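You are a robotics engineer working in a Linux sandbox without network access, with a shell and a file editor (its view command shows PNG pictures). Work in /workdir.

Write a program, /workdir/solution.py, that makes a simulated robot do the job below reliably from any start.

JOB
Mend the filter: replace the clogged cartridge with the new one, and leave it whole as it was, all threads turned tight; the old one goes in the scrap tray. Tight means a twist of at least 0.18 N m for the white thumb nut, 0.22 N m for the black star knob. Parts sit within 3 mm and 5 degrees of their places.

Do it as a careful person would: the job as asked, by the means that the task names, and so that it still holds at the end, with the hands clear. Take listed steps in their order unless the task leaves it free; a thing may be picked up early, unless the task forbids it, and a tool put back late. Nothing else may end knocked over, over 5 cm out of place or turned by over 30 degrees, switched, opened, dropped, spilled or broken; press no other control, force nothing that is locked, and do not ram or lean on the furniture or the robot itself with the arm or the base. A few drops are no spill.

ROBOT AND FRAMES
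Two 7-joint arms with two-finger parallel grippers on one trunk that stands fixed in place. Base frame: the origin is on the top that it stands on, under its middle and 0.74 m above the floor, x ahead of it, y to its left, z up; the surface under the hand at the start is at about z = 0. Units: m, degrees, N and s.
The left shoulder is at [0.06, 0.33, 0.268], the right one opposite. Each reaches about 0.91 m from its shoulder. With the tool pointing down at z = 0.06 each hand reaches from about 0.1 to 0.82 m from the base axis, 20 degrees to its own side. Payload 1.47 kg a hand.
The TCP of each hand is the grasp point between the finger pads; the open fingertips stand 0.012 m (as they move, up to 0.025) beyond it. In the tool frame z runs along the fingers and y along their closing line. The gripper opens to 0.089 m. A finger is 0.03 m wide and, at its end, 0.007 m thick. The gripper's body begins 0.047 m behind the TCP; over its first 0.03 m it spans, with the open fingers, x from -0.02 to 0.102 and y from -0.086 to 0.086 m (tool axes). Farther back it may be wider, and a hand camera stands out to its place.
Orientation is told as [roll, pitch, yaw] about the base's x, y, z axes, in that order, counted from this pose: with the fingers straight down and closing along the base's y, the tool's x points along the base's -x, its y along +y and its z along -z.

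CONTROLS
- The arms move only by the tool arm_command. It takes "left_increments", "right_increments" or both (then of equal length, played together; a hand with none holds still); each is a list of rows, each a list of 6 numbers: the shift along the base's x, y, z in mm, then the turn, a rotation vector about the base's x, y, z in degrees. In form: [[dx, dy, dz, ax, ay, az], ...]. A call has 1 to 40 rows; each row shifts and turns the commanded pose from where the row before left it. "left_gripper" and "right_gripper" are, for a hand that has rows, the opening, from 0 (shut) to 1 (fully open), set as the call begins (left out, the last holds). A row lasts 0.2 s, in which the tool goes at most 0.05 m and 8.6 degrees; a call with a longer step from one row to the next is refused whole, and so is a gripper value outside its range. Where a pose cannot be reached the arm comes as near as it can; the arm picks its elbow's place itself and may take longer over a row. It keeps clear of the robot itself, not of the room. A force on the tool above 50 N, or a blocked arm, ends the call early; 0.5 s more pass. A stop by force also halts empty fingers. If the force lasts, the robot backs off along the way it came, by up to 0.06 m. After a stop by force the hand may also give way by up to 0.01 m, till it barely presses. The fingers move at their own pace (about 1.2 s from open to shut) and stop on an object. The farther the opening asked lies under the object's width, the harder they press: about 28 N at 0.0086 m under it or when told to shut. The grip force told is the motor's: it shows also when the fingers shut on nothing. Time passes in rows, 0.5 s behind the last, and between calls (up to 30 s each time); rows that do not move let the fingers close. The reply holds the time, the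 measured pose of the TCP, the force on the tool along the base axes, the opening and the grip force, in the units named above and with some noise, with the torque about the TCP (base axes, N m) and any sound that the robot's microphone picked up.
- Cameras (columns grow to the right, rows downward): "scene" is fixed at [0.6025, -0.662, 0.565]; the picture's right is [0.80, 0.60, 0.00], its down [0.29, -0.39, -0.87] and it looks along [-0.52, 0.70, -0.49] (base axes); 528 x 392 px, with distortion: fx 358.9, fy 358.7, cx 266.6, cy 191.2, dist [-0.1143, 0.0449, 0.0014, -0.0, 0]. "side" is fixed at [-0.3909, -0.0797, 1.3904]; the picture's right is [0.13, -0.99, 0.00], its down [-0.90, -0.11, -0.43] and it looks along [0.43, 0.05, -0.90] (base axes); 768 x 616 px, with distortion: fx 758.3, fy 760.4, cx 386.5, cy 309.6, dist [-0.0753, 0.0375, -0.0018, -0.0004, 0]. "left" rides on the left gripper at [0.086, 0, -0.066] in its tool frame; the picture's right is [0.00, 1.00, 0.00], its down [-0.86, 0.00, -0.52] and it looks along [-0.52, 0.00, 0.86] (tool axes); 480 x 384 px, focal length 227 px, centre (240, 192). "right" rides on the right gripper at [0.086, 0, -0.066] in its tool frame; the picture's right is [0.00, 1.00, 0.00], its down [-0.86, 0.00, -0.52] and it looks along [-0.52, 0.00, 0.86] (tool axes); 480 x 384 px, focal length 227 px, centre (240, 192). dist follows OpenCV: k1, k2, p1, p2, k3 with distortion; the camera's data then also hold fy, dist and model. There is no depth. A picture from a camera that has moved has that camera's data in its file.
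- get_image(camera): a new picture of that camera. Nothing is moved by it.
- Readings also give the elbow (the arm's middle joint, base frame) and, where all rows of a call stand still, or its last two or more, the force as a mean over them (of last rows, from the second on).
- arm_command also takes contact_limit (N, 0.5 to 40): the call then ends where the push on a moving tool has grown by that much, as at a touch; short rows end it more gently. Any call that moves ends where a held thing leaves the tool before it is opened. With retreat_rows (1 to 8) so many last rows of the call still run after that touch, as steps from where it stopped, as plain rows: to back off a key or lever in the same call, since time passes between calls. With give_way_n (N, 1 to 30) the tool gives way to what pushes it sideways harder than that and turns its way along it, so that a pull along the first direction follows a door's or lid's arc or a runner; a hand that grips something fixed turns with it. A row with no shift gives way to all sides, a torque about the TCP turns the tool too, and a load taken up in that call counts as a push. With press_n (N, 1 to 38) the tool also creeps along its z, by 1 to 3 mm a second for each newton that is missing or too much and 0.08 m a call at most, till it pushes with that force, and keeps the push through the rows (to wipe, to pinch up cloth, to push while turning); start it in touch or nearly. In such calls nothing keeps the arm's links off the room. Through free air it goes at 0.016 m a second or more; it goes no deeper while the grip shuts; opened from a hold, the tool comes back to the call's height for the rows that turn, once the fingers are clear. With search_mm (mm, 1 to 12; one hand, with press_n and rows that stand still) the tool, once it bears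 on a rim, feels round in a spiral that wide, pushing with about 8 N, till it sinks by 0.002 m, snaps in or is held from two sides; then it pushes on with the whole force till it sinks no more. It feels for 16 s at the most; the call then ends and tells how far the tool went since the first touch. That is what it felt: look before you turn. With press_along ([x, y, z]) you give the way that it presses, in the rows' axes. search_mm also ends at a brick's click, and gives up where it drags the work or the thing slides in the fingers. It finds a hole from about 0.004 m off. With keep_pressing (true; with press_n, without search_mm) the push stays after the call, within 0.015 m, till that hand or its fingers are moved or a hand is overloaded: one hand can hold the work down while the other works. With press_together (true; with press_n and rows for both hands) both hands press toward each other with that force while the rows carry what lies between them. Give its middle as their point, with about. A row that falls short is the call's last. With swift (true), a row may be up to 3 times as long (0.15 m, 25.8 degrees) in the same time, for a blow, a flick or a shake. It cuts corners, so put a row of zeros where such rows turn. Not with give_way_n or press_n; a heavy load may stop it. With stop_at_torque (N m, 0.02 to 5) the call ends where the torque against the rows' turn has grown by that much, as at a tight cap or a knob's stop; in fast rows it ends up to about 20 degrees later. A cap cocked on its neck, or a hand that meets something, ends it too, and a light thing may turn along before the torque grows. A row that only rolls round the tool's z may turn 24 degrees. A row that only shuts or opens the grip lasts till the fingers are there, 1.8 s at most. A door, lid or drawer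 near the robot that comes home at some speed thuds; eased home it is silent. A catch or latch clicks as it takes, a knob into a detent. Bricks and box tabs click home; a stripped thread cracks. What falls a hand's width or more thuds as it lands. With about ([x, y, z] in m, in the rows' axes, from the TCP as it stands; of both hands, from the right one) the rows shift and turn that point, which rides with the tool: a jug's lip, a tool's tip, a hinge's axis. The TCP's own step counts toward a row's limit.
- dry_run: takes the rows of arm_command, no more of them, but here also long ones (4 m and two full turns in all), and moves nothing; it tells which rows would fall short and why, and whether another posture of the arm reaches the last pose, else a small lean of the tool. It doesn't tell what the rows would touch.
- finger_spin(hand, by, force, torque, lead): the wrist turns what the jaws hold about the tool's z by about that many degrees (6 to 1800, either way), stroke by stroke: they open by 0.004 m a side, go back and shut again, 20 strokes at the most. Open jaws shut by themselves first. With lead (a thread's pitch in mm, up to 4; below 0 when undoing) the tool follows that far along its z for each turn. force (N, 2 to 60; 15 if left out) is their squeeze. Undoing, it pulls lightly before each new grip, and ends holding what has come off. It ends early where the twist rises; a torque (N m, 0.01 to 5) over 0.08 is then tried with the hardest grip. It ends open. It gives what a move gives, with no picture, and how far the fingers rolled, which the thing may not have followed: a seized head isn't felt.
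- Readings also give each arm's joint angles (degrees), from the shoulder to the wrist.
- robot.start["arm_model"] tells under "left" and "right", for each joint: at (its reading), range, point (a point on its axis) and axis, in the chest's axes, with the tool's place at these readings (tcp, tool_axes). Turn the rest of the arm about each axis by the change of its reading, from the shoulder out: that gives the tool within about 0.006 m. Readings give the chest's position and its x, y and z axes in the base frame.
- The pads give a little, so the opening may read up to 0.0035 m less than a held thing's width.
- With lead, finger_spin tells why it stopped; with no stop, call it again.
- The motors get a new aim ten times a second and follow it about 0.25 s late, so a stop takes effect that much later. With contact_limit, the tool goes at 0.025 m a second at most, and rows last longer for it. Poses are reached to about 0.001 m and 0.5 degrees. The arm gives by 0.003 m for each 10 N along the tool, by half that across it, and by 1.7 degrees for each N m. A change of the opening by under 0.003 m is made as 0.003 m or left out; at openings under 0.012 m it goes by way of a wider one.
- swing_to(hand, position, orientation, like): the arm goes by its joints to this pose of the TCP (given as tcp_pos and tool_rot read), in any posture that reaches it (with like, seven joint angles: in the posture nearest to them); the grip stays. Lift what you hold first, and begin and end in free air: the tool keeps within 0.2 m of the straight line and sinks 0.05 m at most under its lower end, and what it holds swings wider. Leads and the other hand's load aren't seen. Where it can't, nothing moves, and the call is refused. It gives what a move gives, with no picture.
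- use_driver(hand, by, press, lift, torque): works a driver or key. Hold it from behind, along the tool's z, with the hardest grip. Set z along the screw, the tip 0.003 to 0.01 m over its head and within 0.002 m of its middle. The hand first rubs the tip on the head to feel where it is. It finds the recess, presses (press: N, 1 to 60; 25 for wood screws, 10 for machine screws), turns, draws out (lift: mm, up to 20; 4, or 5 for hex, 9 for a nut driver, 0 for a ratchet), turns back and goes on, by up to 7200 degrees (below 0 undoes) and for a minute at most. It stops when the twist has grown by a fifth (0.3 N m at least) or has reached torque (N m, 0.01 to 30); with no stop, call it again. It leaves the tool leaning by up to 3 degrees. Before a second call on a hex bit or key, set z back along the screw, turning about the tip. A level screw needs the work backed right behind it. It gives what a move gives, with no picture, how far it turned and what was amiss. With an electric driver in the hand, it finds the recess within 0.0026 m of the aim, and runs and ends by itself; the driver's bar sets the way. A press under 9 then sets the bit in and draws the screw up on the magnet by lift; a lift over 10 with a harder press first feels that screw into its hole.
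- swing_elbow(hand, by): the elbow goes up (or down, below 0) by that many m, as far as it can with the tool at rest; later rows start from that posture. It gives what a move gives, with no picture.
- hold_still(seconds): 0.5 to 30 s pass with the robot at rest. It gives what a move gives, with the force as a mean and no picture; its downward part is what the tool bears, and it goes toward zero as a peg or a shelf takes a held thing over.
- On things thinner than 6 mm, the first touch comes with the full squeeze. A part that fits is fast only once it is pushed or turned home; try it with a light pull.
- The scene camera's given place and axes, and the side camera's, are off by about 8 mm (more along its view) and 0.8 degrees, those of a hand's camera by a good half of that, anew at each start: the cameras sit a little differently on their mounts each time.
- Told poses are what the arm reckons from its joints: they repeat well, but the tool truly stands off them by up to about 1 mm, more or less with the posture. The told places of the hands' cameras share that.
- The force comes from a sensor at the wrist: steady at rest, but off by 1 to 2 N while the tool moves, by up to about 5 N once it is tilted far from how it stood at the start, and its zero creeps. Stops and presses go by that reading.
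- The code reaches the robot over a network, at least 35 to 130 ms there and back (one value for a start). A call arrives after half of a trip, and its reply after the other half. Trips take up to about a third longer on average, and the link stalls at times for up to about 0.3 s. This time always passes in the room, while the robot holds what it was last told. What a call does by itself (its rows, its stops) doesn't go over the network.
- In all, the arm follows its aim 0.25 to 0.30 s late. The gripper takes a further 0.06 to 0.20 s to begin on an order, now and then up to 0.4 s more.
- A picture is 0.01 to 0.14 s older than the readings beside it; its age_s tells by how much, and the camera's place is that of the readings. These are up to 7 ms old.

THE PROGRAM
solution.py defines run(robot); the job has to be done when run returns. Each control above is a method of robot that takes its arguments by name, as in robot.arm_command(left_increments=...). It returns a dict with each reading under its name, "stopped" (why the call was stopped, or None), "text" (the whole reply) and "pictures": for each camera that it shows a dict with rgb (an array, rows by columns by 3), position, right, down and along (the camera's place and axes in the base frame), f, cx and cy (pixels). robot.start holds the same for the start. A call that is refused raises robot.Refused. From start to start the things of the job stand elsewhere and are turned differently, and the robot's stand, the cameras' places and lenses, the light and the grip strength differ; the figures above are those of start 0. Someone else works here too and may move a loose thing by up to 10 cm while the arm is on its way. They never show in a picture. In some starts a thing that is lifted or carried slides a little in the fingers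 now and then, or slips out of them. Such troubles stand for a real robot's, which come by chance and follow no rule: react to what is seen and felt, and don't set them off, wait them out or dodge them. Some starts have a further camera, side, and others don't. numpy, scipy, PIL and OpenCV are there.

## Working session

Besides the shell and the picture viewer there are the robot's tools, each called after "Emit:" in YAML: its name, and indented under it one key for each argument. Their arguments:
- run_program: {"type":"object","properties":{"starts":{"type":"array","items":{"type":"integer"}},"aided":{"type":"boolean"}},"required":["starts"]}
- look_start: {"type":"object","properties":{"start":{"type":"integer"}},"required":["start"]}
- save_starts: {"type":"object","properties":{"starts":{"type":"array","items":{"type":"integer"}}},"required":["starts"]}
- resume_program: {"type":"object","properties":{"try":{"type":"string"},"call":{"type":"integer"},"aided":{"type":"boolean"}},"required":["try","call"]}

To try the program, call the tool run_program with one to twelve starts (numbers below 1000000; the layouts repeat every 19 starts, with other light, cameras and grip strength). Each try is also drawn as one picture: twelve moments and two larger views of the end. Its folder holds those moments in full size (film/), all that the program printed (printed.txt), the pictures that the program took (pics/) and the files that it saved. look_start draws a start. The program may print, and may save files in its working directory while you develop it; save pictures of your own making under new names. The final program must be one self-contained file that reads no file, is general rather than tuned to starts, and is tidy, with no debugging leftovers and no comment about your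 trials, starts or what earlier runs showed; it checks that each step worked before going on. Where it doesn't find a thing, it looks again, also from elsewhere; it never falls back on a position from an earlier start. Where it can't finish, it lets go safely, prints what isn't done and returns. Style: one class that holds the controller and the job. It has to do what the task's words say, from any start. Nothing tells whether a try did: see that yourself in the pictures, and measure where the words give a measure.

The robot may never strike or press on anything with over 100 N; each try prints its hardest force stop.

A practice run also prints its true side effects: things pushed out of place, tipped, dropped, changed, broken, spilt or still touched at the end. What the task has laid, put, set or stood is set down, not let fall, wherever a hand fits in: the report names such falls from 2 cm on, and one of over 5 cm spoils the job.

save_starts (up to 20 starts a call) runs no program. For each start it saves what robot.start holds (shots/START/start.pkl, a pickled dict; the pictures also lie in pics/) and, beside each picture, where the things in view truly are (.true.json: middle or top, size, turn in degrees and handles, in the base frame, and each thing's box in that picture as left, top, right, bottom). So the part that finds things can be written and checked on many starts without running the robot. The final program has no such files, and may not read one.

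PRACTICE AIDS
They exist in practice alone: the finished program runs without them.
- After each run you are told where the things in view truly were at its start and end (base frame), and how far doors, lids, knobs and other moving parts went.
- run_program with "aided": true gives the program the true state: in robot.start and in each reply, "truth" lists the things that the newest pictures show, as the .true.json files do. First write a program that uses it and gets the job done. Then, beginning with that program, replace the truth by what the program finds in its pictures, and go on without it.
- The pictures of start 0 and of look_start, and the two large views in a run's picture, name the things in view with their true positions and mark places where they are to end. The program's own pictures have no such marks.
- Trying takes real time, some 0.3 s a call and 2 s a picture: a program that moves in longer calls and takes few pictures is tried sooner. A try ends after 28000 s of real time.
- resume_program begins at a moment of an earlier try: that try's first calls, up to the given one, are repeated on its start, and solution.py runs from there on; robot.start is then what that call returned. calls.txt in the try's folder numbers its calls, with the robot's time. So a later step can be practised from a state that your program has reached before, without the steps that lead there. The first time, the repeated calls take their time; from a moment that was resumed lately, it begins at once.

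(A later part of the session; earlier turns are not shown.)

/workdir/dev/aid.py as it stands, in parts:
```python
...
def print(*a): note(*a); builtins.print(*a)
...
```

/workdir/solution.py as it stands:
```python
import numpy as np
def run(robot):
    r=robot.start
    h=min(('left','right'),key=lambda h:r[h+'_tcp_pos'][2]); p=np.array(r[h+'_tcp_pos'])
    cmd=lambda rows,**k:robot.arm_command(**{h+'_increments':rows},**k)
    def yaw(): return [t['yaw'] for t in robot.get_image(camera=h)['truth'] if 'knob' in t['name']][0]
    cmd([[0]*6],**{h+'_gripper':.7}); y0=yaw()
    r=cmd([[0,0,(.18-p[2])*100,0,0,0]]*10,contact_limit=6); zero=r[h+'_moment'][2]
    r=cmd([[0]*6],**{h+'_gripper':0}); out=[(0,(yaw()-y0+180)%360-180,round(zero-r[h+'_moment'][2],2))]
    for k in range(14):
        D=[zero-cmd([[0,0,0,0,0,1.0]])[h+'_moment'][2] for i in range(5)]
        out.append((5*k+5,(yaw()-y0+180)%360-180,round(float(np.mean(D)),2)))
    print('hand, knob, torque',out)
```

```bash
cd /workdir && cp solution.py dev/knob_undo_probe.py && cp dev/core.py solution.py && sed -n 1,330p dev/core.py
```

```text
"""Mend the wine filter: knob, bell and nut off, swap the cartridge, everything back on, tight."""
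from collections import namedtuple

import cv2
import numpy as np
from scipy.ndimage import gaussian_filter1d
from scipy.spatial.transform import Rotation

HANDS = ("left", "right")
DOWN = np.diag([-1.0, 1.0, -1.0])  # the tool's axes at roll = pitch = yaw = 0
UP = np.array([0.0, 0.0, 1.0])
STILL = [0.0] * 6
CAMERA, CAMERA_AXIS = np.array([0.086, 0, -0.066]), np.array([-0.52, 0, 0.855])  # tool frame
FULL_OPENING = 0.0888
LEANS = np.arange(-66.0, 56, 11)  # of the tool, at which a part may be grasped and set down
PLAY = 0.026  # how much wider than a part the fingers open
ROD_TIP = 0.160
ON_ROD = 0.015  # what stands this close to the rod's axis is on it
BELL_WALL = 0.041  # from the bell's axis
BELL_NECK = 0.093  # from the bell's rim
TRAVEL_HEIGHT = 0.2  # over all loose things, wherever they may have been put meanwhile
ABOVE_FILTER = 0.235
TRAY_FLOOR = 0.004
LEAFLET = (0.42, 0.15, 0.265)  # width, depth and height of its sloping board
TABLE = np.array([1.25, 0.85])
OVERHANG = (0.01, 0.08)  # how far the arms may reach beyond the table's ends and its side behind the leaflet
SHOULDERS = np.array([[0.06, 0.33, 0], [0.06, -0.33, 0]])
REST = np.array([5.0, -15, 0, 58.5, 0, 136.5, -85])  # joint angles of an arm that stands up, out of the way
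ATTEMPTS = 12
FAIR_FIT, GOOD_FIT, SURE_FIT = 0.22, 0.28, 0.36  # shares of an outline that a picture has to bear out

# seat: height of the foot on the filter; grip, width: height and width of the grasp on an upright
# part; lean: of the tool, so that the palm clears the rod; catch: how far over its seat a part meets
# its thread; torque: what counts as tight; handle, span: height and width of the grasp on a fallen
# part; tilts: how it can rest.
Part = namedtuple("Part", "radius height seat grip width lean catch torque handle span tilts")
Grasp = namedtuple("Grasp", "cost position axes handle width")
CARTRIDGE = Part(0.028, 0.060, 0.034, 0.044, 0.055, 33, 0.0, 0.0, 0.030, 0.055, (0, 90))
PARTS = {
    "knob": Part(0.019, 0.028, 0.147, 0.033, 0.037, 0, 0.006, 0.22, 0.021, 0.037, (0, 58, 90, 180)),
    "bell": Part(0.043, 0.113, 0.034, 0.120, 0.032, 0, 0.0, 0.0, 0.110, 0.032, (0, 90, 132, 180)),
    "nut": Part(0.020, 0.020, 0.094, 0.0325, 0.027, 0, 0.006, 0.18, 0.008, 0.039, (0, 110, 180)),
    "old cartridge": CARTRIDGE,
    "new cartridge": CARTRIDGE,
}

WOOD, DULL, WHITE, BLACK, BLUE, PINK, YELLOW, GLASS, ANY = range(9)
# Cylinders (bottom, top, radius, colour) that make up each thing; flat ones are holes.
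SHAPES = {
    "filter": [(0.0045, 0.0422, 0.05, BLUE), (0.0422, 0.0422, 0.045, BLUE)],
    "knob": [(0, 0.02, 0.011, BLACK), (0.0146, 0.0266, 0.0177, BLACK)],
    "bell": [(0, 0.008, 0.043, GLASS), (0.006, 0.085, 0.042, GLASS), (BELL_NECK, 0.113, 0.016, BLUE),
             (0.113, 0.113, 0.003, ANY)],
    "nut": [(0, 0.004, 0.02, WHITE), (0.002, 0.02, 0.014, WHITE), (0, 0, 0.005, ANY), (0.02, 0.02, 0.005, ANY)],
    **{name: [(0, 0.005, 0.028, caps), (0.003, 0.057, 0.027, pleats), (0.055, 0.06, 0.028, caps),
              (0, 0, 0.0142, ANY), (0.06, 0.06, 0.0142, ANY)]
       for name, caps, pleats in (("old cartridge", PINK, ANY), ("new cartridge", WHITE, DULL))},
}
# Level rings (radius, height, colour) by which a thing is first spotted: one list for each way it rests.
MARKS = {
    "filter": [[(0.047, 0.03, BLUE), (0.011, 0.135, BLUE), (0.011, 0.168, BLACK), (0.12, 0, WOOD)]],
    "tray": [[(0.025, 0.01, YELLOW), (0.055, 0.015, YELLOW), (0.1, 0.015, WOOD)]],
    "knob": [[(0.004, 0.016, BLACK), (0.011, 0.016, BLACK), (0.035, 0.016, WOOD)]],
    "bell": [[(0.004, z, BLUE), (0.011, z, BLUE)] for z in (0.103, 0.043, 0.015)],
    "nut": [[(0.009, 0.012, WHITE), (0.013, 0.01, WHITE), (0.034, 0.012, WOOD)]],
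    "old cartridge": [[(0.01, 0.03, PINK), (0.021, 0.04, PINK)]],
    "new cartridge": [[(0.018, 0.03, DULL), (0.02, 0.05, WHITE), (0.05, 0.05, WOOD), (0.06, 0.01, WOOD)]],
}

# Balls (x, y, z, radius) that fill the hand behind its fingers, in the tool frame.
HAND_BALLS = [(0, 0, -0.075, 0.03), (0, 0.025, -0.1, 0.035), (0, -0.025, -0.1, 0.035),
              (0.084, 0, -0.068, 0.024), (0.06, 0, -0.11, 0.022), (0, 0, -0.14, 0.048),
              (0, 0, -0.18, 0.05), (0, 0, -0.225, 0.055), (0, 0, -0.27, 0.055)]
# Capsules (end, end, radius) of the robot's stand.
STAND = [((0, 0, 0), (0, 0, 0.02), 0.055), ((-0.09, 0, 0.072), (0.05, 0, 0.072), 0.032),
         ((-0.01, 0, 0.09), (-0.07, 0, 0.33), 0.03), ((-0.07, 0, 0.33), (-0.15, 0, 0.78), 0.08),
         ((0.06, 0.33, 0), (0.06, 0.33, 0.25), 0.055), ((0.06, -0.33, 0), (0.06, -0.33, 0.25), 0.055)]
# Upright cylinders (radius, height) around the things that the arm does not move.
BOUNDS = {"filter": [(0.085, 0.008), (0.075, 0.028), (0.05, 0.042), (0.006, ROD_TIP)], "tray": [(0.088, 0.03)]}
# Points of the table to look at when something is missing.
SWEEP = [(0.25, 0.15, 0), (0.25, -0.15, 0), (0.45, 0.3, 0), (0.3, -0.45, 0), (0.05, 0.1, 0), (0.5, 0, 0)]


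class FilterMender:
    """Finds the things in its pictures and brings the parts, one by one, to where they belong.

    A step that goes wrong raises RuntimeError, and the part is sought and brought afresh; LookupError ends the job.
    """

    def __init__(self, robot):
        self.robot = robot
        self.now = dict(robot.start)
        self.hand = "left"
        self.places = {}  # foot of each thing whose place is known
        self.spines = {name: UP for name in [*PARTS, *BOUNDS]}  # axis of each thing, from its foot to its top
        self.last_seen = {}
        self.leaflet = self.table = None  # x, y, yaw
        self.overview = []  # pictures of the whole table
        self.evidence = {hand: [] for hand in HANDS}  # equations for calibrate()
        self.mount_error = {hand: np.zeros(6) for hand in HANDS}
        self.held = None
        self.offset = self.spine = None  # foot and axis of the held part in the tool frame
        self.narrowest = 0.0  # opening under which the fingers have lost it
        self.put_down = set()  # parts that last left the fingers as they should
        self.setbacks = 0
        self.failures = []  # hand, TCP and tool axes of poses that were tried in vain
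        self.way_back = []  # joint postures of the last route, in reverse
        self.dice = np.random.default_rng(0)

    # ---------------------------------------------------------------- readings and plain moves

    def call(self, control, **arguments):
        try:
            reply = getattr(self.robot, control)(**arguments)
        except self.robot.Refused as refusal:
            raise RuntimeError(f"{control} was refused: {refusal}") from refusal
        self.now.update(reply)
        if self.held:
            self.last_seen[self.held] = self.tcp() * [1, 1, 0]
            if self.read("opening") < self.narrowest:
                name, self.held = self.held, None
                raise RuntimeError(f"the {name} slipped out of the fingers")
        return reply

    def read(self, what, hand=None):
        return np.array(self.now[f"{hand or self.hand}_{what}"], float)

    def tcp(self, hand=None):
        return self.read("tcp_pos", hand)

    def axes(self, hand=None):
        return Rotation.from_euler("xyz", self.read("tool_rot", hand), degrees=True).as_matrix() @ DOWN

    @staticmethod
    def facing(yaw, lean=0):
        """Tool axes for a yaw (or many), with the camera's side lowered by lean."""
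        angles = np.stack(np.broadcast_arrays(0.0, -lean, yaw), -1)
        return Rotation.from_euler("xyz", angles, degrees=True).as_matrix() @ DOWN

    @staticmethod
    def fingertip(opening):
        return 0.025 - 0.013 * (opening / FULL_OPENING) ** 3

    def rows(self, rows, **options):
        return self.call("arm_command", **{f"{self.hand}_increments": rows}, **options)["stopped"]

    def follow(self, positions, axes, **options):
        """Go through tool poses at a gentle, even pace; tells why the move was stopped, if it was."""
        positions, axes = np.vstack([self.tcp(), positions]), np.concatenate([[self.axes()], axes])
        turns = Rotation.from_matrix(axes[1:] @ axes[:-1].transpose(0, 2, 1)).as_rotvec(degrees=True)
        rows = []
        for step in np.hstack([np.diff(positions, axis=0) * 1000, turns]):
            count = int(max(np.linalg.norm(step[:3]) / 20, np.linalg.norm(step[3:]) / 7)) + 1
            rows += [(step / count).tolist()] * count
        for first in range(0, len(rows), 40):
            stopped = self.rows(rows[first:first + 40], **options)
            if stopped:
                return stopped
        return None

    def move(self, position, axes=None, **options):
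        return self.follow([position], [self.axes() if axes is None else axes], **options)

    def settle(self, position, axes):
        for _ in range(3):
            if np.linalg.norm(self.tcp() - position) > 0.0004:
                self.move(position, axes)

    def set_opening(self, opening):
        self.rows([STILL], **{f"{self.hand}_gripper": float(min(1.0, opening / FULL_OPENING))})

    # ---------------------------------------------------------------- kinematics and clearance

    def forward(self, hand, joints):
        """TCP, tool axes, joint points and joint axes for each row of joint angles."""
        model, chest = self.robot.start["arm_model"][hand], np.array(self.robot.start["chest position"])
        joints = np.atleast_2d(joints)
        turn, shift = np.tile(np.eye(3), (len(joints), 1, 1)), np.zeros((len(joints), 3))
        points, axes = [], []
        for i in range(7):
            point, axis = np.array(model["point"][i]) + chest, np.array(model["axis"][i])
            points.append(turn @ point + shift)
            axes.append(turn @ axis)
            step = Rotation.from_rotvec(np.outer(joints[:, i] - model["at"][i], axis), degrees=True).as_matrix()
            shift = shift + np.einsum("nij,nj->ni", turn, point - step @ point)
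            turn = turn @ step
        return (turn @ (model["tcp"] + chest) + shift, turn @ np.array(model["tool_axes"]).T,
                np.stack(points, 1), np.stack(axes, 1))

    def inverse(self, hand, positions, axes):
        """Elbow-up joint angles for tool poses, and the degrees left to the nearest joint limit."""
        positions, axes = np.atleast_2d(positions), np.reshape(axes, (-1, 3, 3))
        side = 1 if hand == "right" else -1
        wrist = positions - 0.25 * axes[:, :, 2] - SHOULDERS[HANDS.index(hand)]
        bearing = np.degrees(np.arctan2(wrist[:, 1], wrist[:, 0]))
        yaw = np.degrees(np.arctan2(-axes[:, 0, 1], axes[:, 1, 1]))
        joints = np.tile([0.0, -10, 0, 120, 0, 70, 0], (len(wrist), 1))
        joints[:, 0], joints[:, 6] = side * bearing, side * (bearing - yaw) - 180
        for _ in range(25):
            tcp, reached, points, spins = self.forward(hand, joints)
            error = np.hstack([positions - tcp,
                               0.2 * Rotation.from_matrix(axes @ reached.transpose(0, 2, 1)).as_rotvec()])
            jacobian = np.concatenate([np.cross(spins, tcp[:, None] - points), 0.2 * spins], 2)
            jacobian[:, 2] = 0
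            gram = jacobian.transpose(0, 2, 1) @ jacobian + 1e-5 * np.eye(6)
            step = (jacobian @ np.linalg.solve(gram, error[..., None]))[..., 0]
            joints += np.degrees(step) * np.minimum(1, 0.4 / (np.abs(step).max(1, keepdims=True) + 1e-9))
        joints[:, 6] = (joints[:, 6] + 180) % 360 - 180
        low, high = np.array([[-150, -70, -90, 10, -100, 12, -175], [150, 100, 90, 181, 100, 170, 175]])
        room = np.minimum(joints - low, high - joints).min(1)
        return joints, np.where(np.linalg.norm(error, axis=1) < 3e-4, room, -90)

    def balls(self, hand, joints, opening, load=()):
        """Centres and radii of balls that fill the fingers, the load, the hand and the arm."""
        tcp, axes, points, _ = self.forward(hand, joints)
        fingers = [(0, side * (opening / 2 + out), z, radius) for side in (-1, 1)
                   for out, z, radius in ((0.002, 0.004, 0.014), (0.008, -0.026, 0.018), (0.018, -0.06, 0.024))]
        tool = np.array(fingers + list(load) + HAND_BALLS)
        shoulder, elbow, wrist = points[:, 1], points[:, 3], points[:, 5]
        arm = [wrist + (elbow - wrist) * t for t in (0, 0.25, 0.5, 0.75, 1)]
        arm += [shoulder + (elbow - shoulder) * t for t in (0.5, 0)]
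        centres = np.concatenate([tcp[:, None] + tool[:, :3] @ axes.transpose(0, 2, 1), np.stack(arm, 1)], 1)
        return centres, np.r_[tool[:, 3], 0.08, 0.08, 0.08, 0.09, 0.10, 0.10, 0.10]

    @staticmethod
    def local(pose, points):
        """Points as seen from a pose (x, y, yaw)."""
        return (points - pose * [1, 1, 0]) @ Rotation.from_euler("z", pose[2], degrees=True).as_matrix()

    @staticmethod
    def placed(poses, points):
        """Points that are given as seen from a pose, for each of many poses."""
        turns = Rotation.from_euler("z", poses[:, 2:], degrees=True).as_matrix()
        return (poses * [1, 1, 0])[:, None] + points @ turns.transpose(0, 2, 1)

    def within_table(self, points):
        return (TABLE / 2 - np.abs(self.local(self.table, points)[..., :2])).min(-1)

    def gap_to_room(self, points):
        """Only the side of the table that the leaflet faces, where people work, is taken to be open.

        Until the table has been seen, the arms keep close to their shoulders and to the middle ahead of them.
        """
        if self.table is None:
            corners, sides = np.vstack([SHOULDERS, SHOULDERS / 2 + [0.33, 0, 0]]), self.ring(1.0, 16).T
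            return ((corners @ sides).max(0) + 0.21 - points @ sides).min(-1)
        x, y, _ = np.moveaxis(self.local(self.table, points), -1, 0)
        return (TABLE / 2 + OVERHANG - np.stack([np.abs(x), y], -1)).min(-1)

    def gap_to_things(self, points, skip=None):
        """Distance of points from the stand and from all on the table, but for what stands at skip."""
        gap = np.full(points.shape[:-1], 1.0)
        for a, b, radius in STAND:
            line = np.subtract(b, a)
            along = np.clip((points - a) @ line / (line @ line), 0, 1)
            gap = np.minimum(gap, np.linalg.norm(points - a - along[..., None] * line, axis=-1) - radius)
        for name, foot in self.places.items():
            if skip is None or np.linalg.norm(foot[:2] - skip[:2]) > (0.06 if name == "tray" else ON_ROD):
                spine = self.spines[name]
                along = (points - foot) @ spine
                out = np.linalg.norm(points - foot - along[..., None] * spine, axis=-1)
                for radius, height in BOUNDS.get(name) or [PARTS[name][:2]]:
                    beyond = np.maximum(along - height, -along)
                    gap = np.minimum(gap, np.hypot((out - radius).clip(0), beyond.clip(0)))
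        if self.leaflet is not None:
            width, depth, height = LEAFLET
            x, y, z = np.moveaxis(self.local(self.leaflet, points), -1, 0)
            face = (z * depth - (y + depth / 2) * height) / np.hypot(depth, height)
            profile = np.max([face, z - height, np.abs(y - 0.022) - depth / 2 - 0.022], 0)
            gap = np.minimum(gap, np.hypot(profile.clip(0), (np.abs(x) - width / 2).clip(0)))
        return gap

    def clearance(self, hand, joints, opening, load=(), skip=None):
        """Least gap of the arm to things, and to the robot itself and the room beyond the table."""
        centres, radii = self.balls(hand, joints, opening, load)
        things = self.gap_to_things(centres[:, :-2], skip) - radii[:-2]
        table = (centres[..., 2] - radii)[:, 6 + len(load):]
        other = HANDS[1 - HANDS.index(hand)]
        posture = REST if other == self.hand else self.read("joint angles", other)
        others, other_radii = self.balls(other, posture, FULL_OPENING)
        apart = np.linalg.norm(centres[:, :, None] - others[0], axis=-1) - radii[:, None] - other_radii - 0.035
        own = np.linalg.norm(centres[:, :-7, None] - centres[:, None, -2:], axis=-1) - radii[:-7, None] - radii[-2:]
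        room = self.gap_to_room(centres) - radii
        return np.minimum(things.min(1), table.min(1)), np.hstack([apart.min(2), own.min(2), room]).min(1)

    def load(self):
        if not self.held:
            return []
        part = PARTS[self.held]
        return [(*(self.offset + self.spine * part.height * share), part.radius * 1.15) for share in (0.2, 0.6)]

    # ---------------------------------------------------------------- planning

    def least_gap(self):
        """The balls are generous, so after setbacks they may overlap a thing a little."""
        return max(0.003 - 0.003 * self.setbacks, -0.015)

    def rate(self, hand, positions, axes, opening, rise=0.0, skip=None):
        """Cost of tool poses and of a lift from them: infinite where out of reach or blocked."""
        lifts = np.linspace(0, np.maximum(rise, TRAVEL_HEIGHT - positions[:, 2]), 3)
        joints, room = self.inverse(hand, (positions + lifts[..., None] * UP).reshape(-1, 3), np.tile(axes, (3, 1, 1)))
        gap, apart = self.clearance(hand, joints, opening, skip=skip)
        cost = ((0.05 - gap).clip(0) / 0.01 + (0.003 - gap).clip(0) / 0.001 + ((0.06 - apart).clip(0) / 0.02) ** 2
                + (20 - room).clip(0) / 8 + np.abs(joints[:, [4, 6]]) @ [1 / 100, 1 / 150])
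        cost = np.where((room > 2) & (gap > self.least_gap()) & (apart > 0.003), cost, np.inf).reshape(3, -1).max(0)
        for failed_hand, position, failed_axes in self.failures:
            near = np.linalg.norm((positions - position)[:, :2], axis=1) < 0.06
            cost += (failed_hand == hand) * near * (2 + 6 * (axes[:, :, 0] @ failed_axes[:, 0]).clip(0) ** 4)
        return cost

    def best_yaw(self, hand, name, foot, offset=None, lean=None, rise=0.08):
        """Cost and tool axes of the best way to hold a part with its foot at a place."""
        part = PARTS[name]
        axes = self.facing(np.arange(-180.0, 180, 10), part.lean if lean is None else lean)
        positions = foot - axes @ (self.usual_offset(part) if offset is None else offset)
        cost = self.rate(hand, positions, axes, part.span + PLAY, rise, foot)
        return cost.min(), axes[cost.argmin()]

    @staticmethod
    def usual_offset(part):
        lean = np.radians(part.lean)
        return np.array([part.grip * np.sin(lean), 0, part.grip * np.cos(lean) + 0.008 * (part.lean > 0)])

    @staticmethod
    def extent(name, cosine):
        """How far a part reaches from its foot in a direction that has this cosine with its axis."""
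        sine = np.sqrt(np.clip(1 - np.square(cosine), 0, 1))
        return np.max([z * cosine + radius * sine for *ends, radius, _ in SHAPES[name] for z in ends], 0)

    def resting(self, name, point, spine):
```

```bash
cd /workdir && grep -n "def " dev/core.py
```

```text
90:    def __init__(self, robot):
112:    def call(self, control, **arguments):
125:    def read(self, what, hand=None):
128:    def tcp(self, hand=None):
131:    def axes(self, hand=None):
135:    def facing(yaw, lean=0):
141:    def fingertip(opening):
144:    def rows(self, rows, **options):
147:    def follow(self, positions, axes, **options):
161:    def move(self, position, axes=None, **options):
164:    def settle(self, position, axes):
169:    def set_opening(self, opening):
174:    def forward(self, hand, joints):
190:    def inverse(self, hand, positions, axes):
213:    def balls(self, hand, joints, opening, load=()):
226:    def local(pose, points):
231:    def placed(poses, points):
236:    def within_table(self, points):
239:    def gap_to_room(self, points):
250:    def gap_to_things(self, points, skip=None):
273:    def clearance(self, hand, joints, opening, load=(), skip=None):
286:    def load(self):
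294:    def least_gap(self):
298:    def rate(self, hand, positions, axes, opening, rise=0.0, skip=None):
311:    def best_yaw(self, hand, name, foot, offset=None, lean=None, rise=0.08):
320:    def usual_offset(part):
325:    def extent(name, cosine):
330:    def resting(self, name, point, spine):
337:    def righting(self, name, spines, handle):
348:    def best_grasp(self, hand, name, foot, spine):
385:    def lifts(self, position, axes):
392:    def routes(self, position, axes):
413:    def plan(self, position, axes):
438:    def creep(self, route):
449:    def swing(self, joints, position, axes):
457:    def travel(self, position, axes):
474:    def rest(self):
478:    def use(self, hand):
484:    def free_spot(self, hand, name, offset, spine):
513:    def ramp(values, zero, one):
516:    def look(self, camera=None):
520:    def look_from_afar(self):
524:    def wood_tone(tones):
535:    def develop(self, picture, camera):
574:    def hide(self, view, corners):
577:    def without_fixtures(self, views):
586:    def eye(self, view):
592:    def project(self, view, points):
602:    def sample(view, pixels, colour):
609:    def contrast(view, inner, outer):
614:    def share(self, views, points, colour):
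623:    def ring(radius, count=8):
627:    def spots(self, views, name, around, reach):
648:    def outline(self, shape, eye):
675:    def agreement(self, views, name, feet, spines, blur):
695:    def fit(self, views, name, foot, spine=UP, spread=(0.004, 0.004, 0), rounds=10, tipping=0.0):
718:    def border(count):
723:    def leaflet_scores(self, poses, margin):
741:    def table_scores(self, poses, margin):
754:    def best_pose(scores, grid, turn):
765:    def best_view(self, hand, point, distance, lean, earlier=()):
777:    def look_at(self, point, distance, leans):
792:    def use_nearer_hand(self, point, distance):
795:    def calibrate(self, equation=None):
810:    def sight(self, view, name, spread):
825:    def get_bearings(self):
837:    def survey(self):
860:    def locate(self, name, views, reach):
871:    def forget(self, name):
874:    def examine(self, name, spot):
894:    def feel_on_rod(self, name):
911:    def examine_perch(self):
923:    def find_tray_again(self):
930:    def search(self, name):
956:    def on_rod(self, height):
959:    def from_rod(self, point):
962:    def is_on_rod(self, name):
965:    def is_seated(self, name):
968:    def on_filter(self):
973:    def is_upright(self, name):
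976:    def usual_spine(self, name):
979:    def is_usual(self, name, spine):
983:    def rise(self, foot):
987:    def better_hand(self, name, goal, loyalty=3):
991:        def cost(hand):
1003:    def reach_down(self, name, position, axes):
1011:    def grip(self, name, width):
1018:    def hold(self, name, position, axes):
1025:    def take_off(self, name):
1058:    def straighten(self):
1065:    def pick_up(self, name):
1092:    def release(self, foot, rise):
1102:    def set_down(self, foot, axes):
1119:    def put_aside(self):
1125:    def scrap(self):
1137:    def mount(self):
1168:    def tighten(self):
1180:    def bears(self, torque):
1193:    def back_off(self):
1207:    def has_arrived(self, name, goal):
1218:    def bring(self, name, goal):
1255:    def work(self):
1267:    def leave(self):
1279:def run(robot):
```

```bash
cd /workdir && sed -n 1000,1280p dev/core.py
```

```text
            return taking + min(50, bringing) + loyalty * (hand != self.hand)
        return min(HANDS, key=cost)

    def reach_down(self, name, position, axes):
        self.move(position, axes, contact_limit=6)
        if np.linalg.norm(self.tcp() - position) > 0.004:
            self.failures.append((self.hand, position, axes))
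            self.forget(name)
            raise RuntimeError(f"something keeps the fingers from the {name}")
        self.settle(position, axes)

    def grip(self, name, width):
        self.set_opening(0)
        if abs(self.read("opening") - width) > (0.005 if self.is_upright(name) else 0.014):
            self.failures.append((self.hand, self.tcp(), self.axes()))
            self.forget(name)
            raise RuntimeError(f"the {name} is not between the fingers")

    def hold(self, name, position, axes):
        """Note that the part is in the fingers, which were at the given pose when they shut."""
        self.offset, self.spine = (self.places[name] - position) @ axes, self.spines[name] @ axes
        self.held, self.narrowest = name, min(self.read("opening"), PARTS[name].width, PARTS[name].height) - 0.011
        self.put_down.discard(name)
        self.forget(name)

    def take_off(self, name):
        """Unscrew a part if it is threaded, and lift it off the rod."""
        part, rise = PARTS[name], self.rise(self.places[name])
        cost, position, axes, *_ = self.best_grasp(self.hand, name, self.places[name], UP)
        if not np.isfinite(cost):
            raise RuntimeError(f"the {name} cannot be reached on the filter")
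        self.set_opening(part.width + PLAY)
        self.travel([*position[:2], max(ABOVE_FILTER, position[2] + 0.05)], axes)
        seated = self.is_seated(name)
        if seated:
            self.sight(self.look(), name, 0.002)
        position = self.places[name] - axes @ self.usual_offset(part)
        self.reach_down(name, position, axes)
        self.grip(name, part.width)
        if part.catch:
            if seated:
                across = axes[:2, 1] / 0.0004
                self.calibrate(np.r_[np.zeros(6), across, across @ self.tcp()[:2]])
            for _ in range(6):
                stopped = self.call("finger_spin", hand=self.hand, by=-1800, lead=-1.0, force=25)["stopped"]
                if "come off" in (stopped or ""):
                    break
            else:
                raise RuntimeError(f"the {name} does not come off its thread")
            self.grip(name, part.width)
        self.hold(name, self.places[name] - axes @ self.usual_offset(part), axes)
        stopped = (self.move(self.tcp() + 0.012 * UP, contact_limit=12)
                   or self.move([*self.tcp()[:2], position[2] + rise], contact_limit=12))
        if stopped:
            raise RuntimeError(f"the {name} does not lift off: {stopped}")
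        if part.catch:
            self.straighten()

    def straighten(self):
        """Turn the wrist back after strokes on a thread, and bring the elbow up again."""
        joints = self.read("joint angles")
        roll = -joints[6] * self.forward(self.hand, joints)[3][0, 6]
        self.rows([[0, 0, 0, *(roll / 24).tolist()]] * 24)
        self.call("swing_elbow", hand=self.hand, by=0.2)

    def pick_up(self, name):
        """Come down on a loose part in steps, looking each time whether it is still there."""
        cost, position, axes, handle, width = self.best_grasp(self.hand, name, self.places[name], self.spines[name])
        if not np.isfinite(cost):
            if self.setbacks % 3 == 2:
                self.failures.append((self.hand, position, axes))
                self.forget(name)
            raise RuntimeError(f"the {name} cannot be reached")
        self.set_opening(max(width, PARTS[name].span) + PLAY)
        fallen = not self.is_upright(name)
        back = 0.035 * fallen * axes[:, 2]  # a fallen part may overhang the grasp
        self.travel(position - back + 0.08 * UP, axes)
        views = []
        for reach, height in ((0.018, 0.04), (0.012 if fallen else 0.006, 0.0)):
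            before = self.places[name] + self.spines[name] * handle
            views.append(self.look())
            self.locate(name, views, reach)
            position = position + (self.places[name] + self.spines[name] * handle - before) * [1, 1, 0]
            self.reach_down(name, position - back + height * UP, axes)
        if fallen:
            self.reach_down(name, position, axes)
        self.grip(name, width)
        rise = self.rise(self.places[name])
        self.hold(name, position, axes)
        if self.move(self.tcp() + rise * UP, contact_limit=12):
            raise RuntimeError(f"the {name} does not lift")

    def release(self, foot, rise):
        """Let go of the held part and lift the hand; only a part that was held as usual is known to stand."""
        name, upright, self.held = self.held, self.is_usual(self.held, self.spine), None
        self.set_opening(max(self.read("opening"), PARTS[name].span) + PLAY)
        self.places[name], self.spines[name] = foot, UP
        if not upright:
            self.forget(name)
            self.move(self.tcp() - 0.035 * self.axes()[:, 2])
        self.move(self.tcp() + rise * UP)

    def set_down(self, foot, axes):
        """Lower the held part until it touches, let go, and look whether it stands there."""
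        name, position = self.held, foot - axes @ self.offset
        self.travel(position + 0.045 * UP, axes)
        self.move(position - 0.008 * UP, axes, contact_limit=4)
        if self.tcp()[2] > position[2] + 0.012 + 0.004 * self.setbacks:
            self.failures.append((self.hand, position, axes))
            raise RuntimeError(f"something is under the {name}")
        self.put_down.add(name)
        self.release(foot, 0.08)
        if name in self.places:
            view = self.look()
            self.locate(name, [view], 0.009)
            if np.linalg.norm(self.places[name] - foot) < 0.003:
                self.places[name] = foot
                self.sight(view, name, 0.002)

    def put_aside(self):
        cost, foot, axes = self.free_spot(self.hand, self.held, self.offset, self.spine)
        if not np.isfinite(cost):
            raise RuntimeError(f"there is no free place for the {self.held}")
        self.set_down(foot, axes)

    def scrap(self):
        """Stand the held part in the tray, after a look whether the tray is still there."""
        foot = self.places["tray"] + TRAY_FLOOR * UP
        cost, axes = self.best_yaw(self.hand, self.held, foot)
        if not np.isfinite(cost):
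            raise RuntimeError("the tray cannot be reached")
        self.travel(foot - axes @ self.offset + 0.08 * UP, axes)
        spot, sure = self.spots([self.look()], "tray", foot, 0.16)[0]
        if sure < 0.5 or np.linalg.norm((spot - foot)[:2]) > 0.04:
            raise RuntimeError("the tray is not where it should be")
        self.set_down(foot, axes)

    def mount(self):
        """Lower the held part over the rod onto its seat, and turn it tight if it is threaded."""
        name = self.held
        part = PARTS[name]
        rise = ROD_TIP + 0.028 - part.seat
        cost, axes = self.best_yaw(self.hand, name, self.on_rod(part.seat), rise=rise)
        if not np.isfinite(cost):
            raise RuntimeError("the filter cannot be reached")
        self.travel(self.on_rod(part.seat + rise) - axes @ self.offset, axes)
        self.settle(self.on_rod(ROD_TIP + 0.012) - axes @ self.offset, axes)
        position = self.on_rod(part.seat + part.catch) - axes @ self.offset
        for step in range(6):
            if step % 2:
                self.rows([STILL] * 3, press_n=8, search_mm=4)
                position[:2] = self.tcp()[:2]
            else:
                self.move(position - 0.003 * UP, contact_limit=4)
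            if self.tcp()[2] < position[2] + min(0.0018 + 0.0012 * step, 0.0052):  # the part may have slid a little
                break
        if self.tcp()[2] > position[2] + (0.0052 if part.catch else 0.02):
            raise RuntimeError(f"the {name} does not go on")
        if part.catch:
            self.tighten()
        self.release(self.on_rod(part.seat), ABOVE_FILTER - self.tcp()[2])
        view = self.look()
        if not (self.feel_on_rod(name) and self.is_seated(name)):
            raise RuntimeError(f"the {name} is not on its seat")
        self.put_down.add(name)
        if not part.catch:
            self.sight(view, name, 0.002)

    def tighten(self):
        """Spin the part down its thread until it resists, and prove it; resistance in the first turns is a jam."""
        name, self.held = self.held, None
        for count in range(5):
            stopped = self.call("finger_spin", hand=self.hand, by=1800, lead=1.0, force=20,
                                torque=1.8 * PARTS[name].torque)["stopped"]
            if stopped:
                break
        if count == 0 or not self.bears(1.4 * PARTS[name].torque):
            raise RuntimeError(f"the {name} does not turn tight: {stopped}")
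        self.held = name

    def bears(self, torque):
        """Grip and turn on, degree by degree, until the twist stays over a torque; single readings jitter."""
        self.straighten()
        zero, twists = self.read("moment")[2], []
        self.set_opening(0)
        for _ in range(45):
            if self.rows([[0, 0, 0, 0, 0, -1.0]]):
                break
            twists.append(self.read("moment")[2] - zero)
            if len(twists) >= 12 and np.mean(twists[-12:]) > torque:
                return True
        return False

    def back_off(self):
        """After a setback: open an empty hand, and lift it or its load straight up and clear."""
        near_rod = self.from_rod(self.tcp()) < 0.05
        if not self.held and self.read("opening") < 0.05:
            self.set_opening(0.065)
        lowest = self.tcp() + self.axes() @ (self.offset if self.held else 0.025 * UP)
        rise = (ROD_TIP + 0.03 if near_rod else 0.07) - lowest[2]
        if rise > 0.005 and self.move(self.tcp() + rise * UP, contact_limit=15) and self.held and near_rod:
            self.held = None
            self.set_opening(0.075)
            self.move([*self.tcp()[:2], ABOVE_FILTER], contact_limit=15)

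    # ---------------------------------------------------------------- the job

    def has_arrived(self, name, goal):
        part, foot = PARTS[name], self.places[name]
        if goal == "table":
            clear = self.from_rod(foot) > 0.1 and self.gap_to_things(foot, foot) > part.radius + 0.02
            return clear and self.is_upright(name)
        if goal == "tray":
            there = np.linalg.norm((foot - self.places["tray"])[:2]) < 0.04
        else:
            there = self.is_on_rod(name)
        return there and name in self.put_down

    def bring(self, name, goal):
        """Get a part onto the table, into the tray or onto the filter, from wherever it turns out to be."""
        self.setbacks, self.failures, trouble = 0, [], None
        for _ in range(ATTEMPTS):
            try:
                if trouble:
                    self.back_off()
                    trouble = None
                if self.held:
                    self.put_aside()
                if goal == "tray" and self.setbacks:
                    self.find_tray_again()
                if name not in self.places:
                    self.search(name)
                if name == "bell" and self.is_on_rod(name) and self.places[name][2] > PARTS[name].seat + 0.01:
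                    self.examine_perch()
                if self.has_arrived(name, goal):
                    return
                self.use(self.better_hand(name, goal))
                if not self.evidence[self.hand] and not self.get_bearings():
                    raise RuntimeError("the filter is not to be seen")
                if self.is_on_rod(name):
                    redo = goal == "filter"  # it sits badly there, and has to be taken afresh from the table
                    self.take_off(name)
                else:
                    self.pick_up(name)
                    redo = not self.is_usual(name, self.spine)
                if goal == "table" or redo:
                    self.put_aside()
                elif goal == "tray":
                    self.scrap()
                else:
                    self.mount()
            except RuntimeError as error:
                self.setbacks, trouble = self.setbacks + 1, error
        raise LookupError(f"the {name} could not be brought to the {goal}: {trouble or 'it does not stay there'}")

    def work(self):
        steps = [("knob", "table"), ("bell", "table"), ("nut", "table"), ("old cartridge", "tray"),
                 ("new cartridge", "filter"), ("nut", "filter"), ("bell", "filter"), ("knob", "filter")]
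        try:
            self.survey()
            while steps:
                self.bring(*steps[0])
                steps.pop(0)
        except (RuntimeError, LookupError) as error:
            print(f"Stopped: {error}. Not done: " + ", ".join(f"{name} to the {goal}" for name, goal in steps))
        self.leave()

    def leave(self):
        """Put down what is still held and take the hand away."""
        try:
            if "filter" in self.places:
                self.back_off()
            if self.held:
                self.put_aside()
            self.rest()
        except RuntimeError as error:
            print(f"The arm is not back at rest: {error}")


def run(robot):
    FilterMender(robot).work()
```

```bash
cd /workdir && cat > solution.py <<'EOF'
import numpy as np
def run(robot):
    r=robot.start
    h=min(('left','right'),key=lambda h:r[h+'_tcp_pos'][2]); p=np.array(r[h+'_tcp_pos'])
    cmd=lambda rows,**k:robot.arm_command(**{h+'_increments':rows},**k)
    def yaw(): return [t['yaw'] for t in robot.get_image(camera=h)['truth'] if 'knob' in t['name']][0]
    cmd([[0]*6],**{h+'_gripper':.7}); y0=yaw()
    r=cmd([[0,0,(.18-p[2])*100,0,0,0]]*10,contact_limit=6); zero=r[h+'_moment'][2]
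    r=cmd([[0]*6],**{h+'_gripper':0}); out=[(0,(yaw()-y0+180)%360-180,round(r[h+'_moment'][2]-zero,2))]
    for k in range(12):
        r=cmd([[0,0,0,0,0,-0.5]])
        out.append((-.5*(k+1),(yaw()-y0+180)%360-180,round(r[h+'_moment'][2]-zero,2)))
    print('hand, knob, torque',out)
EOF
```

```text
(no output)
```

Emit:
resume_program:
  try: "060_start208"
  call: 311
  aided: true

```text
start 208: the program ran to its end; ended at 1179 s after 29 calls; force stops 0; side effects: filter knob is still touched; picture: runs/067_start208/film.png
truly, at the start (base frame, m): cartridge middle [0.137, -0.179, 0.03], turned 76.0 degrees; clear filter bell middle [0.22, -0.03, 0.091], turned -90.0 degrees; white thumb nut middle [0.22, -0.03, 0.104], turned -90.0 degrees; black star knob middle [0.22, -0.03, 0.161], turned -90.0 degrees; clogged cartridge middle [0.22, -0.03, 0.064], turned -90.0 degrees; filter scrap top [0.24, 0.305, 0.004], turned -90.0 degrees; leaflet middle [0.426, -0.335, 0.133], turned -91.0 degrees
truly, at the end (base frame, m): cartridge middle [0.22, -0.03, 0.064], turned -34.0 degrees; clear filter bell middle [0.221, -0.031, 0.091], turned -89.0 degrees; white thumb nut middle [0.22, -0.03, 0.104], turned -81.0 degrees; black star knob middle [0.22, -0.03, 0.161], turned 60.0 degrees; clogged cartridge middle [0.246, 0.303, 0.034], turned -30.0 degrees; filter scrap top [0.24, 0.305, 0.004], turned -90.0 degrees; scrap tray middle [0.24, 0.305, 0.015], turned -90.0 degrees; leaflet middle [0.426, -0.335, 0.133], turned -91.0 degrees
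hand, knob, torque [(0, 0.0, 0.28), (-0.5, 0.0, 0.17), (-1.0, 0.0, -0.18), (-1.5, 0.0, 0.04), (-2.0, 0.0, 0.1), (-2.5, 0.0, -0.16), (-3.0, 0.0, 0.16), (-3.5, 0.0, -0.16), (-4.0, 0.0, 0.22), (-4.5, 0.0, 0.29), (-5.0, 0.0, 0.4), (-5.5, 0.0, 0.16), (-6.0, 0.0, 0.51)]
```

```bash
cd /workdir && cp solution.py dev/knob_tighten_probe.py && cp dev/core.py solution.py && cmp solution.py dev/core_k.py && echo restored
```

```text
restored
```

Emit:
run_program:
  starts: [213,214,215,216,217,218,219,220,221,222,223,224]

```text
start 213: the program ran to its end; ended at 1168 s after 288 calls; force stops 0; side effects: none; picture: runs/068_start213/film.png
truly, at the start (base frame, m): cartridge middle [0.248, 0.069, 0.03], turned 3.0 degrees; clear filter bell middle [0.177, -0.064, 0.091], turned 135.0 degrees; white thumb nut middle [0.177, -0.064, 0.104], turned 135.0 degrees; black star knob middle [0.177, -0.064, 0.161], turned 135.0 degrees; clogged cartridge middle [0.177, -0.064, 0.064], turned 135.0 degrees; filter scrap top [0.4, -0.315, 0.004], turned 135.0 degrees
truly, at the end (base frame, m): cartridge middle [0.177, -0.064, 0.064], turned -57.0 degrees; clear filter bell middle [0.176, -0.064, 0.091], turned 135.0 degrees; white thumb nut middle [0.177, -0.064, 0.104], turned 107.0 degrees; black star knob middle [0.177, -0.064, 0.161], turned -91.0 degrees; clogged cartridge middle [0.402, -0.323, 0.034], turned -125.0 degrees; filter scrap top [0.4, -0.315, 0.004], turned 135.0 degrees

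start 214: the program ran to its end; ended at 1186 s after 281 calls; force stops 0; side effects: none; picture: runs/068_start214/film.png
truly, at the start (base frame, m): cartridge middle [0.215, -0.269, 0.03], turned -119.0 degrees; clear filter bell middle [0.22, -0.03, 0.091], turned -90.0 degrees; white thumb nut middle [0.22, -0.03, 0.104], turned -90.0 degrees; black star knob middle [0.22, -0.03, 0.161], turned -90.0 degrees; clogged cartridge middle [0.22, -0.03, 0.064], turned -90.0 degrees; filter scrap top [0.24, 0.305, 0.004], turned -90.0 degrees; leaflet middle [0.479, -0.108, 0.133], turned -94.0 degrees
truly, at the end (base frame, m): cartridge middle [0.22, -0.03, 0.064], turned -79.0 degrees; clear filter bell middle [0.22, -0.03, 0.091], turned -38.0 degrees; white thumb nut middle [0.22, -0.03, 0.104], turned -99.0 degrees; black star knob middle [0.22, -0.03, 0.161], turned 58.0 degrees; clogged cartridge middle [0.245, 0.314, 0.034], turned -160.0 degrees; filter scrap top [0.24, 0.305, 0.004], turned -90.0 degrees

start 215: the program ran to its end; ended at 1129 s after 270 calls; force stops 0; side effects: none; picture: runs/068_start215/film.png
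truly, at the start (base frame, m): cartridge middle [0.255, -0.208, 0.03], turned -50.0 degrees; clear filter bell middle [0.22, -0.03, 0.091], turned -90.0 degrees; white thumb nut middle [0.22, -0.03, 0.104], turned -90.0 degrees; black star knob middle [0.22, -0.03, 0.161], turned -90.0 degrees; clogged cartridge middle [0.22, -0.03, 0.064], turned -90.0 degrees; filter scrap top [0.24, 0.305, 0.004], turned -90.0 degrees; leaflet middle [0.464, -0.34, 0.133], turned -82.0 degrees; scrap tray middle [0.24, 0.305, 0.015], turned -90.0 degrees
truly, at the end (base frame, m): cartridge middle [0.22, -0.03, 0.064], turned 180.0 degrees; clear filter bell middle [0.219, -0.031, 0.091], turned -89.0 degrees; white thumb nut middle [0.22, -0.03, 0.104], turned 72.0 degrees; black star knob middle [0.22, -0.03, 0.161], turned 55.0 degrees; clogged cartridge middle [0.243, 0.312, 0.034], turned -50.0 degrees; filter scrap top [0.24, 0.305, 0.004], turned -90.0 degrees

start 216: the program ran to its end; ended at 1156 s after 297 calls; force stops 0; side effects: none; picture: runs/068_start216/film.png
truly, at the start (base frame, m): cartridge middle [0.193, -0.249, 0.03], turned -59.0 degrees; clear filter bell middle [0.22, -0.03, 0.091], turned -90.0 degrees; white thumb nut middle [0.22, -0.03, 0.104], turned -90.0 degrees; black star knob middle [0.22, -0.03, 0.161], turned -90.0 degrees; clogged cartridge middle [0.22, -0.03, 0.064], turned -90.0 degrees; filter scrap top [0.24, 0.305, 0.004], turned -90.0 degrees; leaflet middle [0.481, -0.198, 0.133], turned -96.0 degrees; scrap tray middle [0.24, 0.305, 0.015], turned -90.0 degrees
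truly, at the end (base frame, m): cartridge middle [0.22, -0.031, 0.064], turned -158.0 degrees; clear filter bell middle [0.22, -0.031, 0.091], turned -89.0 degrees; white thumb nut middle [0.22, -0.03, 0.104], turned 63.0 degrees; black star knob middle [0.22, -0.03, 0.161], turned 57.0 degrees; clogged cartridge middle [0.245, 0.31, 0.034], turned -30.0 degrees; filter scrap top [0.24, 0.305, 0.004], turned -90.0 degrees

start 217: the program ran to its end; ended at 1144 s after 273 calls; force stops 0; side effects: none; picture: runs/068_start217/film.png
truly, at the start (base frame, m): cartridge middle [0.265, -0.12, 0.03], turned -121.0 degrees; clear filter bell middle [0.22, 0.02, 0.091], turned -90.0 degrees; white thumb nut middle [0.22, 0.02, 0.104], turned -90.0 degrees; black star knob middle [0.22, 0.02, 0.161], turned -90.0 degrees; clogged cartridge middle [0.22, 0.02, 0.064], turned -90.0 degrees; filter scrap top [0.24, 0.355, 0.004], turned -90.0 degrees; leaflet middle [0.493, -0.199, 0.133], turned -104.0 degrees
truly, at the end (base frame, m): cartridge middle [0.22, 0.019, 0.064], turned -120.0 degrees; clear filter bell middle [0.22, 0.019, 0.091], turned -90.0 degrees; white thumb nut middle [0.22, 0.02, 0.104], turned 71.0 degrees; black star knob middle [0.22, 0.02, 0.161], turned 51.0 degrees; clogged cartridge middle [0.241, 0.353, 0.034], turned -50.0 degrees; filter scrap top [0.24, 0.355, 0.004], turned -90.0 degrees

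start 218: the program ran to its end; ended at 1220 s after 301 calls; force stops 0; side effects: none; picture: runs/068_start218/film.png
truly, at the start (base frame, m): cartridge middle [0.336, -0.159, 0.03], turned 90.0 degrees; clear filter bell middle [0.247, -0.078, 0.091], turned -45.0 degrees; white thumb nut middle [0.247, -0.078, 0.104], turned -45.0 degrees; black star knob middle [0.247, -0.078, 0.161], turned -45.0 degrees; clogged cartridge middle [0.247, -0.078, 0.064], turned -45.0 degrees; filter scrap top [0.025, 0.173, 0.004], turned -45.0 degrees; leaflet middle [0.489, 0.025, 0.133], turned -37.0 degrees
truly, at the end (base frame, m): cartridge middle [0.247, -0.078, 0.064], turned 20.0 degrees; clear filter bell middle [0.248, -0.077, 0.091], turned -45.0 degrees; white thumb nut middle [0.247, -0.078, 0.104], turned 83.0 degrees; black star knob middle [0.247, -0.078, 0.161], turned -44.0 degrees; clogged cartridge middle [0.031, 0.171, 0.034], turned -125.0 degrees; filter scrap top [0.025, 0.173, 0.004], turned -45.0 degrees

start 219: the program ran to its end; ended at 1208 s after 295 calls; force stops 0; side effects: none; picture: runs/068_start219/film.png
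truly, at the start (base frame, m): cartridge middle [0.328, -0.203, 0.03], turned 8.0 degrees; clear filter bell middle [0.247, -0.078, 0.091], turned -45.0 degrees; white thumb nut middle [0.247, -0.078, 0.104], turned -45.0 degrees; black star knob middle [0.247, -0.078, 0.161], turned -45.0 degrees; clogged cartridge middle [0.247, -0.078, 0.064], turned -45.0 degrees; filter scrap top [0.025, 0.173, 0.004], turned -45.0 degrees; leaflet middle [0.481, -0.04, 0.133], turned -54.0 degrees
truly, at the end (base frame, m): cartridge middle [0.248, -0.078, 0.064], turned -53.0 degrees; clear filter bell middle [0.248, -0.077, 0.091], turned -45.0 degrees; white thumb nut middle [0.247, -0.078, 0.104], turned -95.0 degrees; black star knob middle [0.247, -0.078, 0.161], turned 77.0 degrees; clogged cartridge middle [0.023, 0.173, 0.034], turned -95.0 degrees; filter scrap top [0.025, 0.173, 0.004], turned -45.0 degrees

start 220: the program ran to its end; ended at 1135 s after 272 calls; force stops 0; side effects: none; picture: runs/068_start220/film.png
truly, at the start (base frame, m): cartridge middle [0.271, -0.145, 0.03], turned -101.0 degrees; clear filter bell middle [0.22, -0.03, 0.091], turned -90.0 degrees; white thumb nut middle [0.22, -0.03, 0.104], turned -90.0 degrees; black star knob middle [0.22, -0.03, 0.161], turned -90.0 degrees; clogged cartridge middle [0.22, -0.03, 0.064], turned -90.0 degrees; filter scrap top [0.24, 0.305, 0.004], turned -90.0 degrees; leaflet middle [0.504, -0.178, 0.133], turned -103.0 degrees; scrap tray middle [0.24, 0.305, 0.015], turned -90.0 degrees
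truly, at the end (base frame, m): cartridge middle [0.22, -0.03, 0.064], turned -115.0 degrees; clear filter bell middle [0.22, -0.03, 0.091], turned -89.0 degrees; white thumb nut middle [0.22, -0.03, 0.104], turned 78.0 degrees; black star knob middle [0.22, -0.03, 0.161], turned 48.0 degrees; clogged cartridge middle [0.248, 0.308, 0.034], turned -80.0 degrees; filter scrap top [0.24, 0.305, 0.004], turned -90.0 degrees

start 221: the program ran to its end; ended at 1213 s after 294 calls; force stops 0; side effects: none; picture: runs/068_start221/film.png
truly, at the start (base frame, m): cartridge middle [0.282, -0.193, 0.03], turned -70.0 degrees; clear filter bell middle [0.22, -0.03, 0.091], turned -90.0 degrees; white thumb nut middle [0.22, -0.03, 0.104], turned -90.0 degrees; black star knob middle [0.22, -0.03, 0.161], turned -90.0 degrees; clogged cartridge middle [0.22, -0.03, 0.064], turned -90.0 degrees; filter scrap top [0.24, 0.305, 0.004], turned -90.0 degrees; leaflet middle [0.459, -0.321, 0.133], turned -97.0 degrees
truly, at the end (base frame, m): cartridge middle [0.22, -0.03, 0.064], turned 160.0 degrees; clear filter bell middle [0.22, -0.03, 0.091], turned -89.0 degrees; white thumb nut middle [0.22, -0.03, 0.104], turned 72.0 degrees; black star knob middle [0.22, -0.03, 0.161], turned 56.0 degrees; clogged cartridge middle [0.244, 0.304, 0.034], turned -59.0 degrees; filter scrap top [0.24, 0.305, 0.004], turned -90.0 degrees

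start 222: the program ran to its end; ended at 1190 s after 289 calls; force stops 0; side effects: none; picture: runs/068_start222/film.png
truly, at the start (base frame, m): cartridge middle [0.358, -0.32, 0.03], turned -16.0 degrees; clear filter bell middle [0.247, -0.078, 0.091], turned -45.0 degrees; white thumb nut middle [0.247, -0.078, 0.104], turned -45.0 degrees; black star knob middle [0.247, -0.078, 0.161], turned -45.0 degrees; clogged cartridge middle [0.247, -0.078, 0.064], turned -45.0 degrees; filter scrap top [0.025, 0.173, 0.004], turned -45.0 degrees; leaflet middle [0.565, -0.059, 0.133], turned -61.0 degrees
truly, at the end (base frame, m): cartridge middle [0.248, -0.078, 0.064], turned -126.0 degrees; clear filter bell middle [0.248, -0.077, 0.091], turned -16.0 degrees; white thumb nut middle [0.247, -0.078, 0.104], turned 102.0 degrees; black star knob middle [0.247, -0.078, 0.161], turned -49.0 degrees; clogged cartridge middle [0.023, 0.172, 0.034], turned -45.0 degrees; filter scrap top [0.025, 0.173, 0.004], turned -45.0 degrees

start 223: the program ran to its end; ended at 1167 s after 293 calls; force stops 0; side effects: none; picture: runs/068_start223/film.png
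truly, at the start (base frame, m): cartridge middle [0.142, -0.152, 0.03], turned 112.0 degrees; clear filter bell middle [0.22, -0.03, 0.091], turned -90.0 degrees; white thumb nut middle [0.22, -0.03, 0.104], turned -90.0 degrees; black star knob middle [0.22, -0.03, 0.161], turned -90.0 degrees; clogged cartridge middle [0.22, -0.03, 0.064], turned -90.0 degrees; filter scrap top [0.24, 0.305, 0.004], turned -90.0 degrees; leaflet middle [0.488, -0.201, 0.133], turned -90.0 degrees
truly, at the end (base frame, m): cartridge middle [0.22, -0.03, 0.064], turned 67.0 degrees; clear filter bell middle [0.22, -0.031, 0.091], turned -94.0 degrees; white thumb nut middle [0.22, -0.03, 0.104], turned 75.0 degrees; black star knob middle [0.22, -0.03, 0.161], turned 59.0 degrees; clogged cartridge middle [0.242, 0.31, 0.034], turned -70.0 degrees; filter scrap top [0.24, 0.305, 0.004], turned -90.0 degrees

start 224: the program ran to its end; ended at 1190 s after 309 calls; force stops 0; side effects: none; picture: runs/068_start224/film.png
truly, at the start (base frame, m): cartridge middle [0.285, -0.182, 0.03], turned -16.0 degrees; clear filter bell middle [0.22, -0.03, 0.091], turned -90.0 degrees; white thumb nut middle [0.22, -0.03, 0.104], turned -90.0 degrees; black star knob middle [0.22, -0.03, 0.161], turned -90.0 degrees; clogged cartridge middle [0.22, -0.03, 0.064], turned -90.0 degrees; filter scrap top [0.24, 0.305, 0.004], turned -90.0 degrees; leaflet middle [0.445, -0.264, 0.133], turned -94.0 degrees; scrap tray middle [0.24, 0.305, 0.015], turned -90.0 degrees
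truly, at the end (base frame, m): cartridge middle [0.22, -0.03, 0.064], turned -146.0 degrees; clear filter bell middle [0.221, -0.031, 0.091], turned -89.0 degrees; white thumb nut middle [0.22, -0.03, 0.104], turned 64.0 degrees; black star knob middle [0.22, -0.03, 0.161], turned 52.0 degrees; clogged cartridge middle [0.249, 0.305, 0.034], turned -70.0 degrees; filter scrap top [0.24, 0.305, 0.004], turned -90.0 degrees
```

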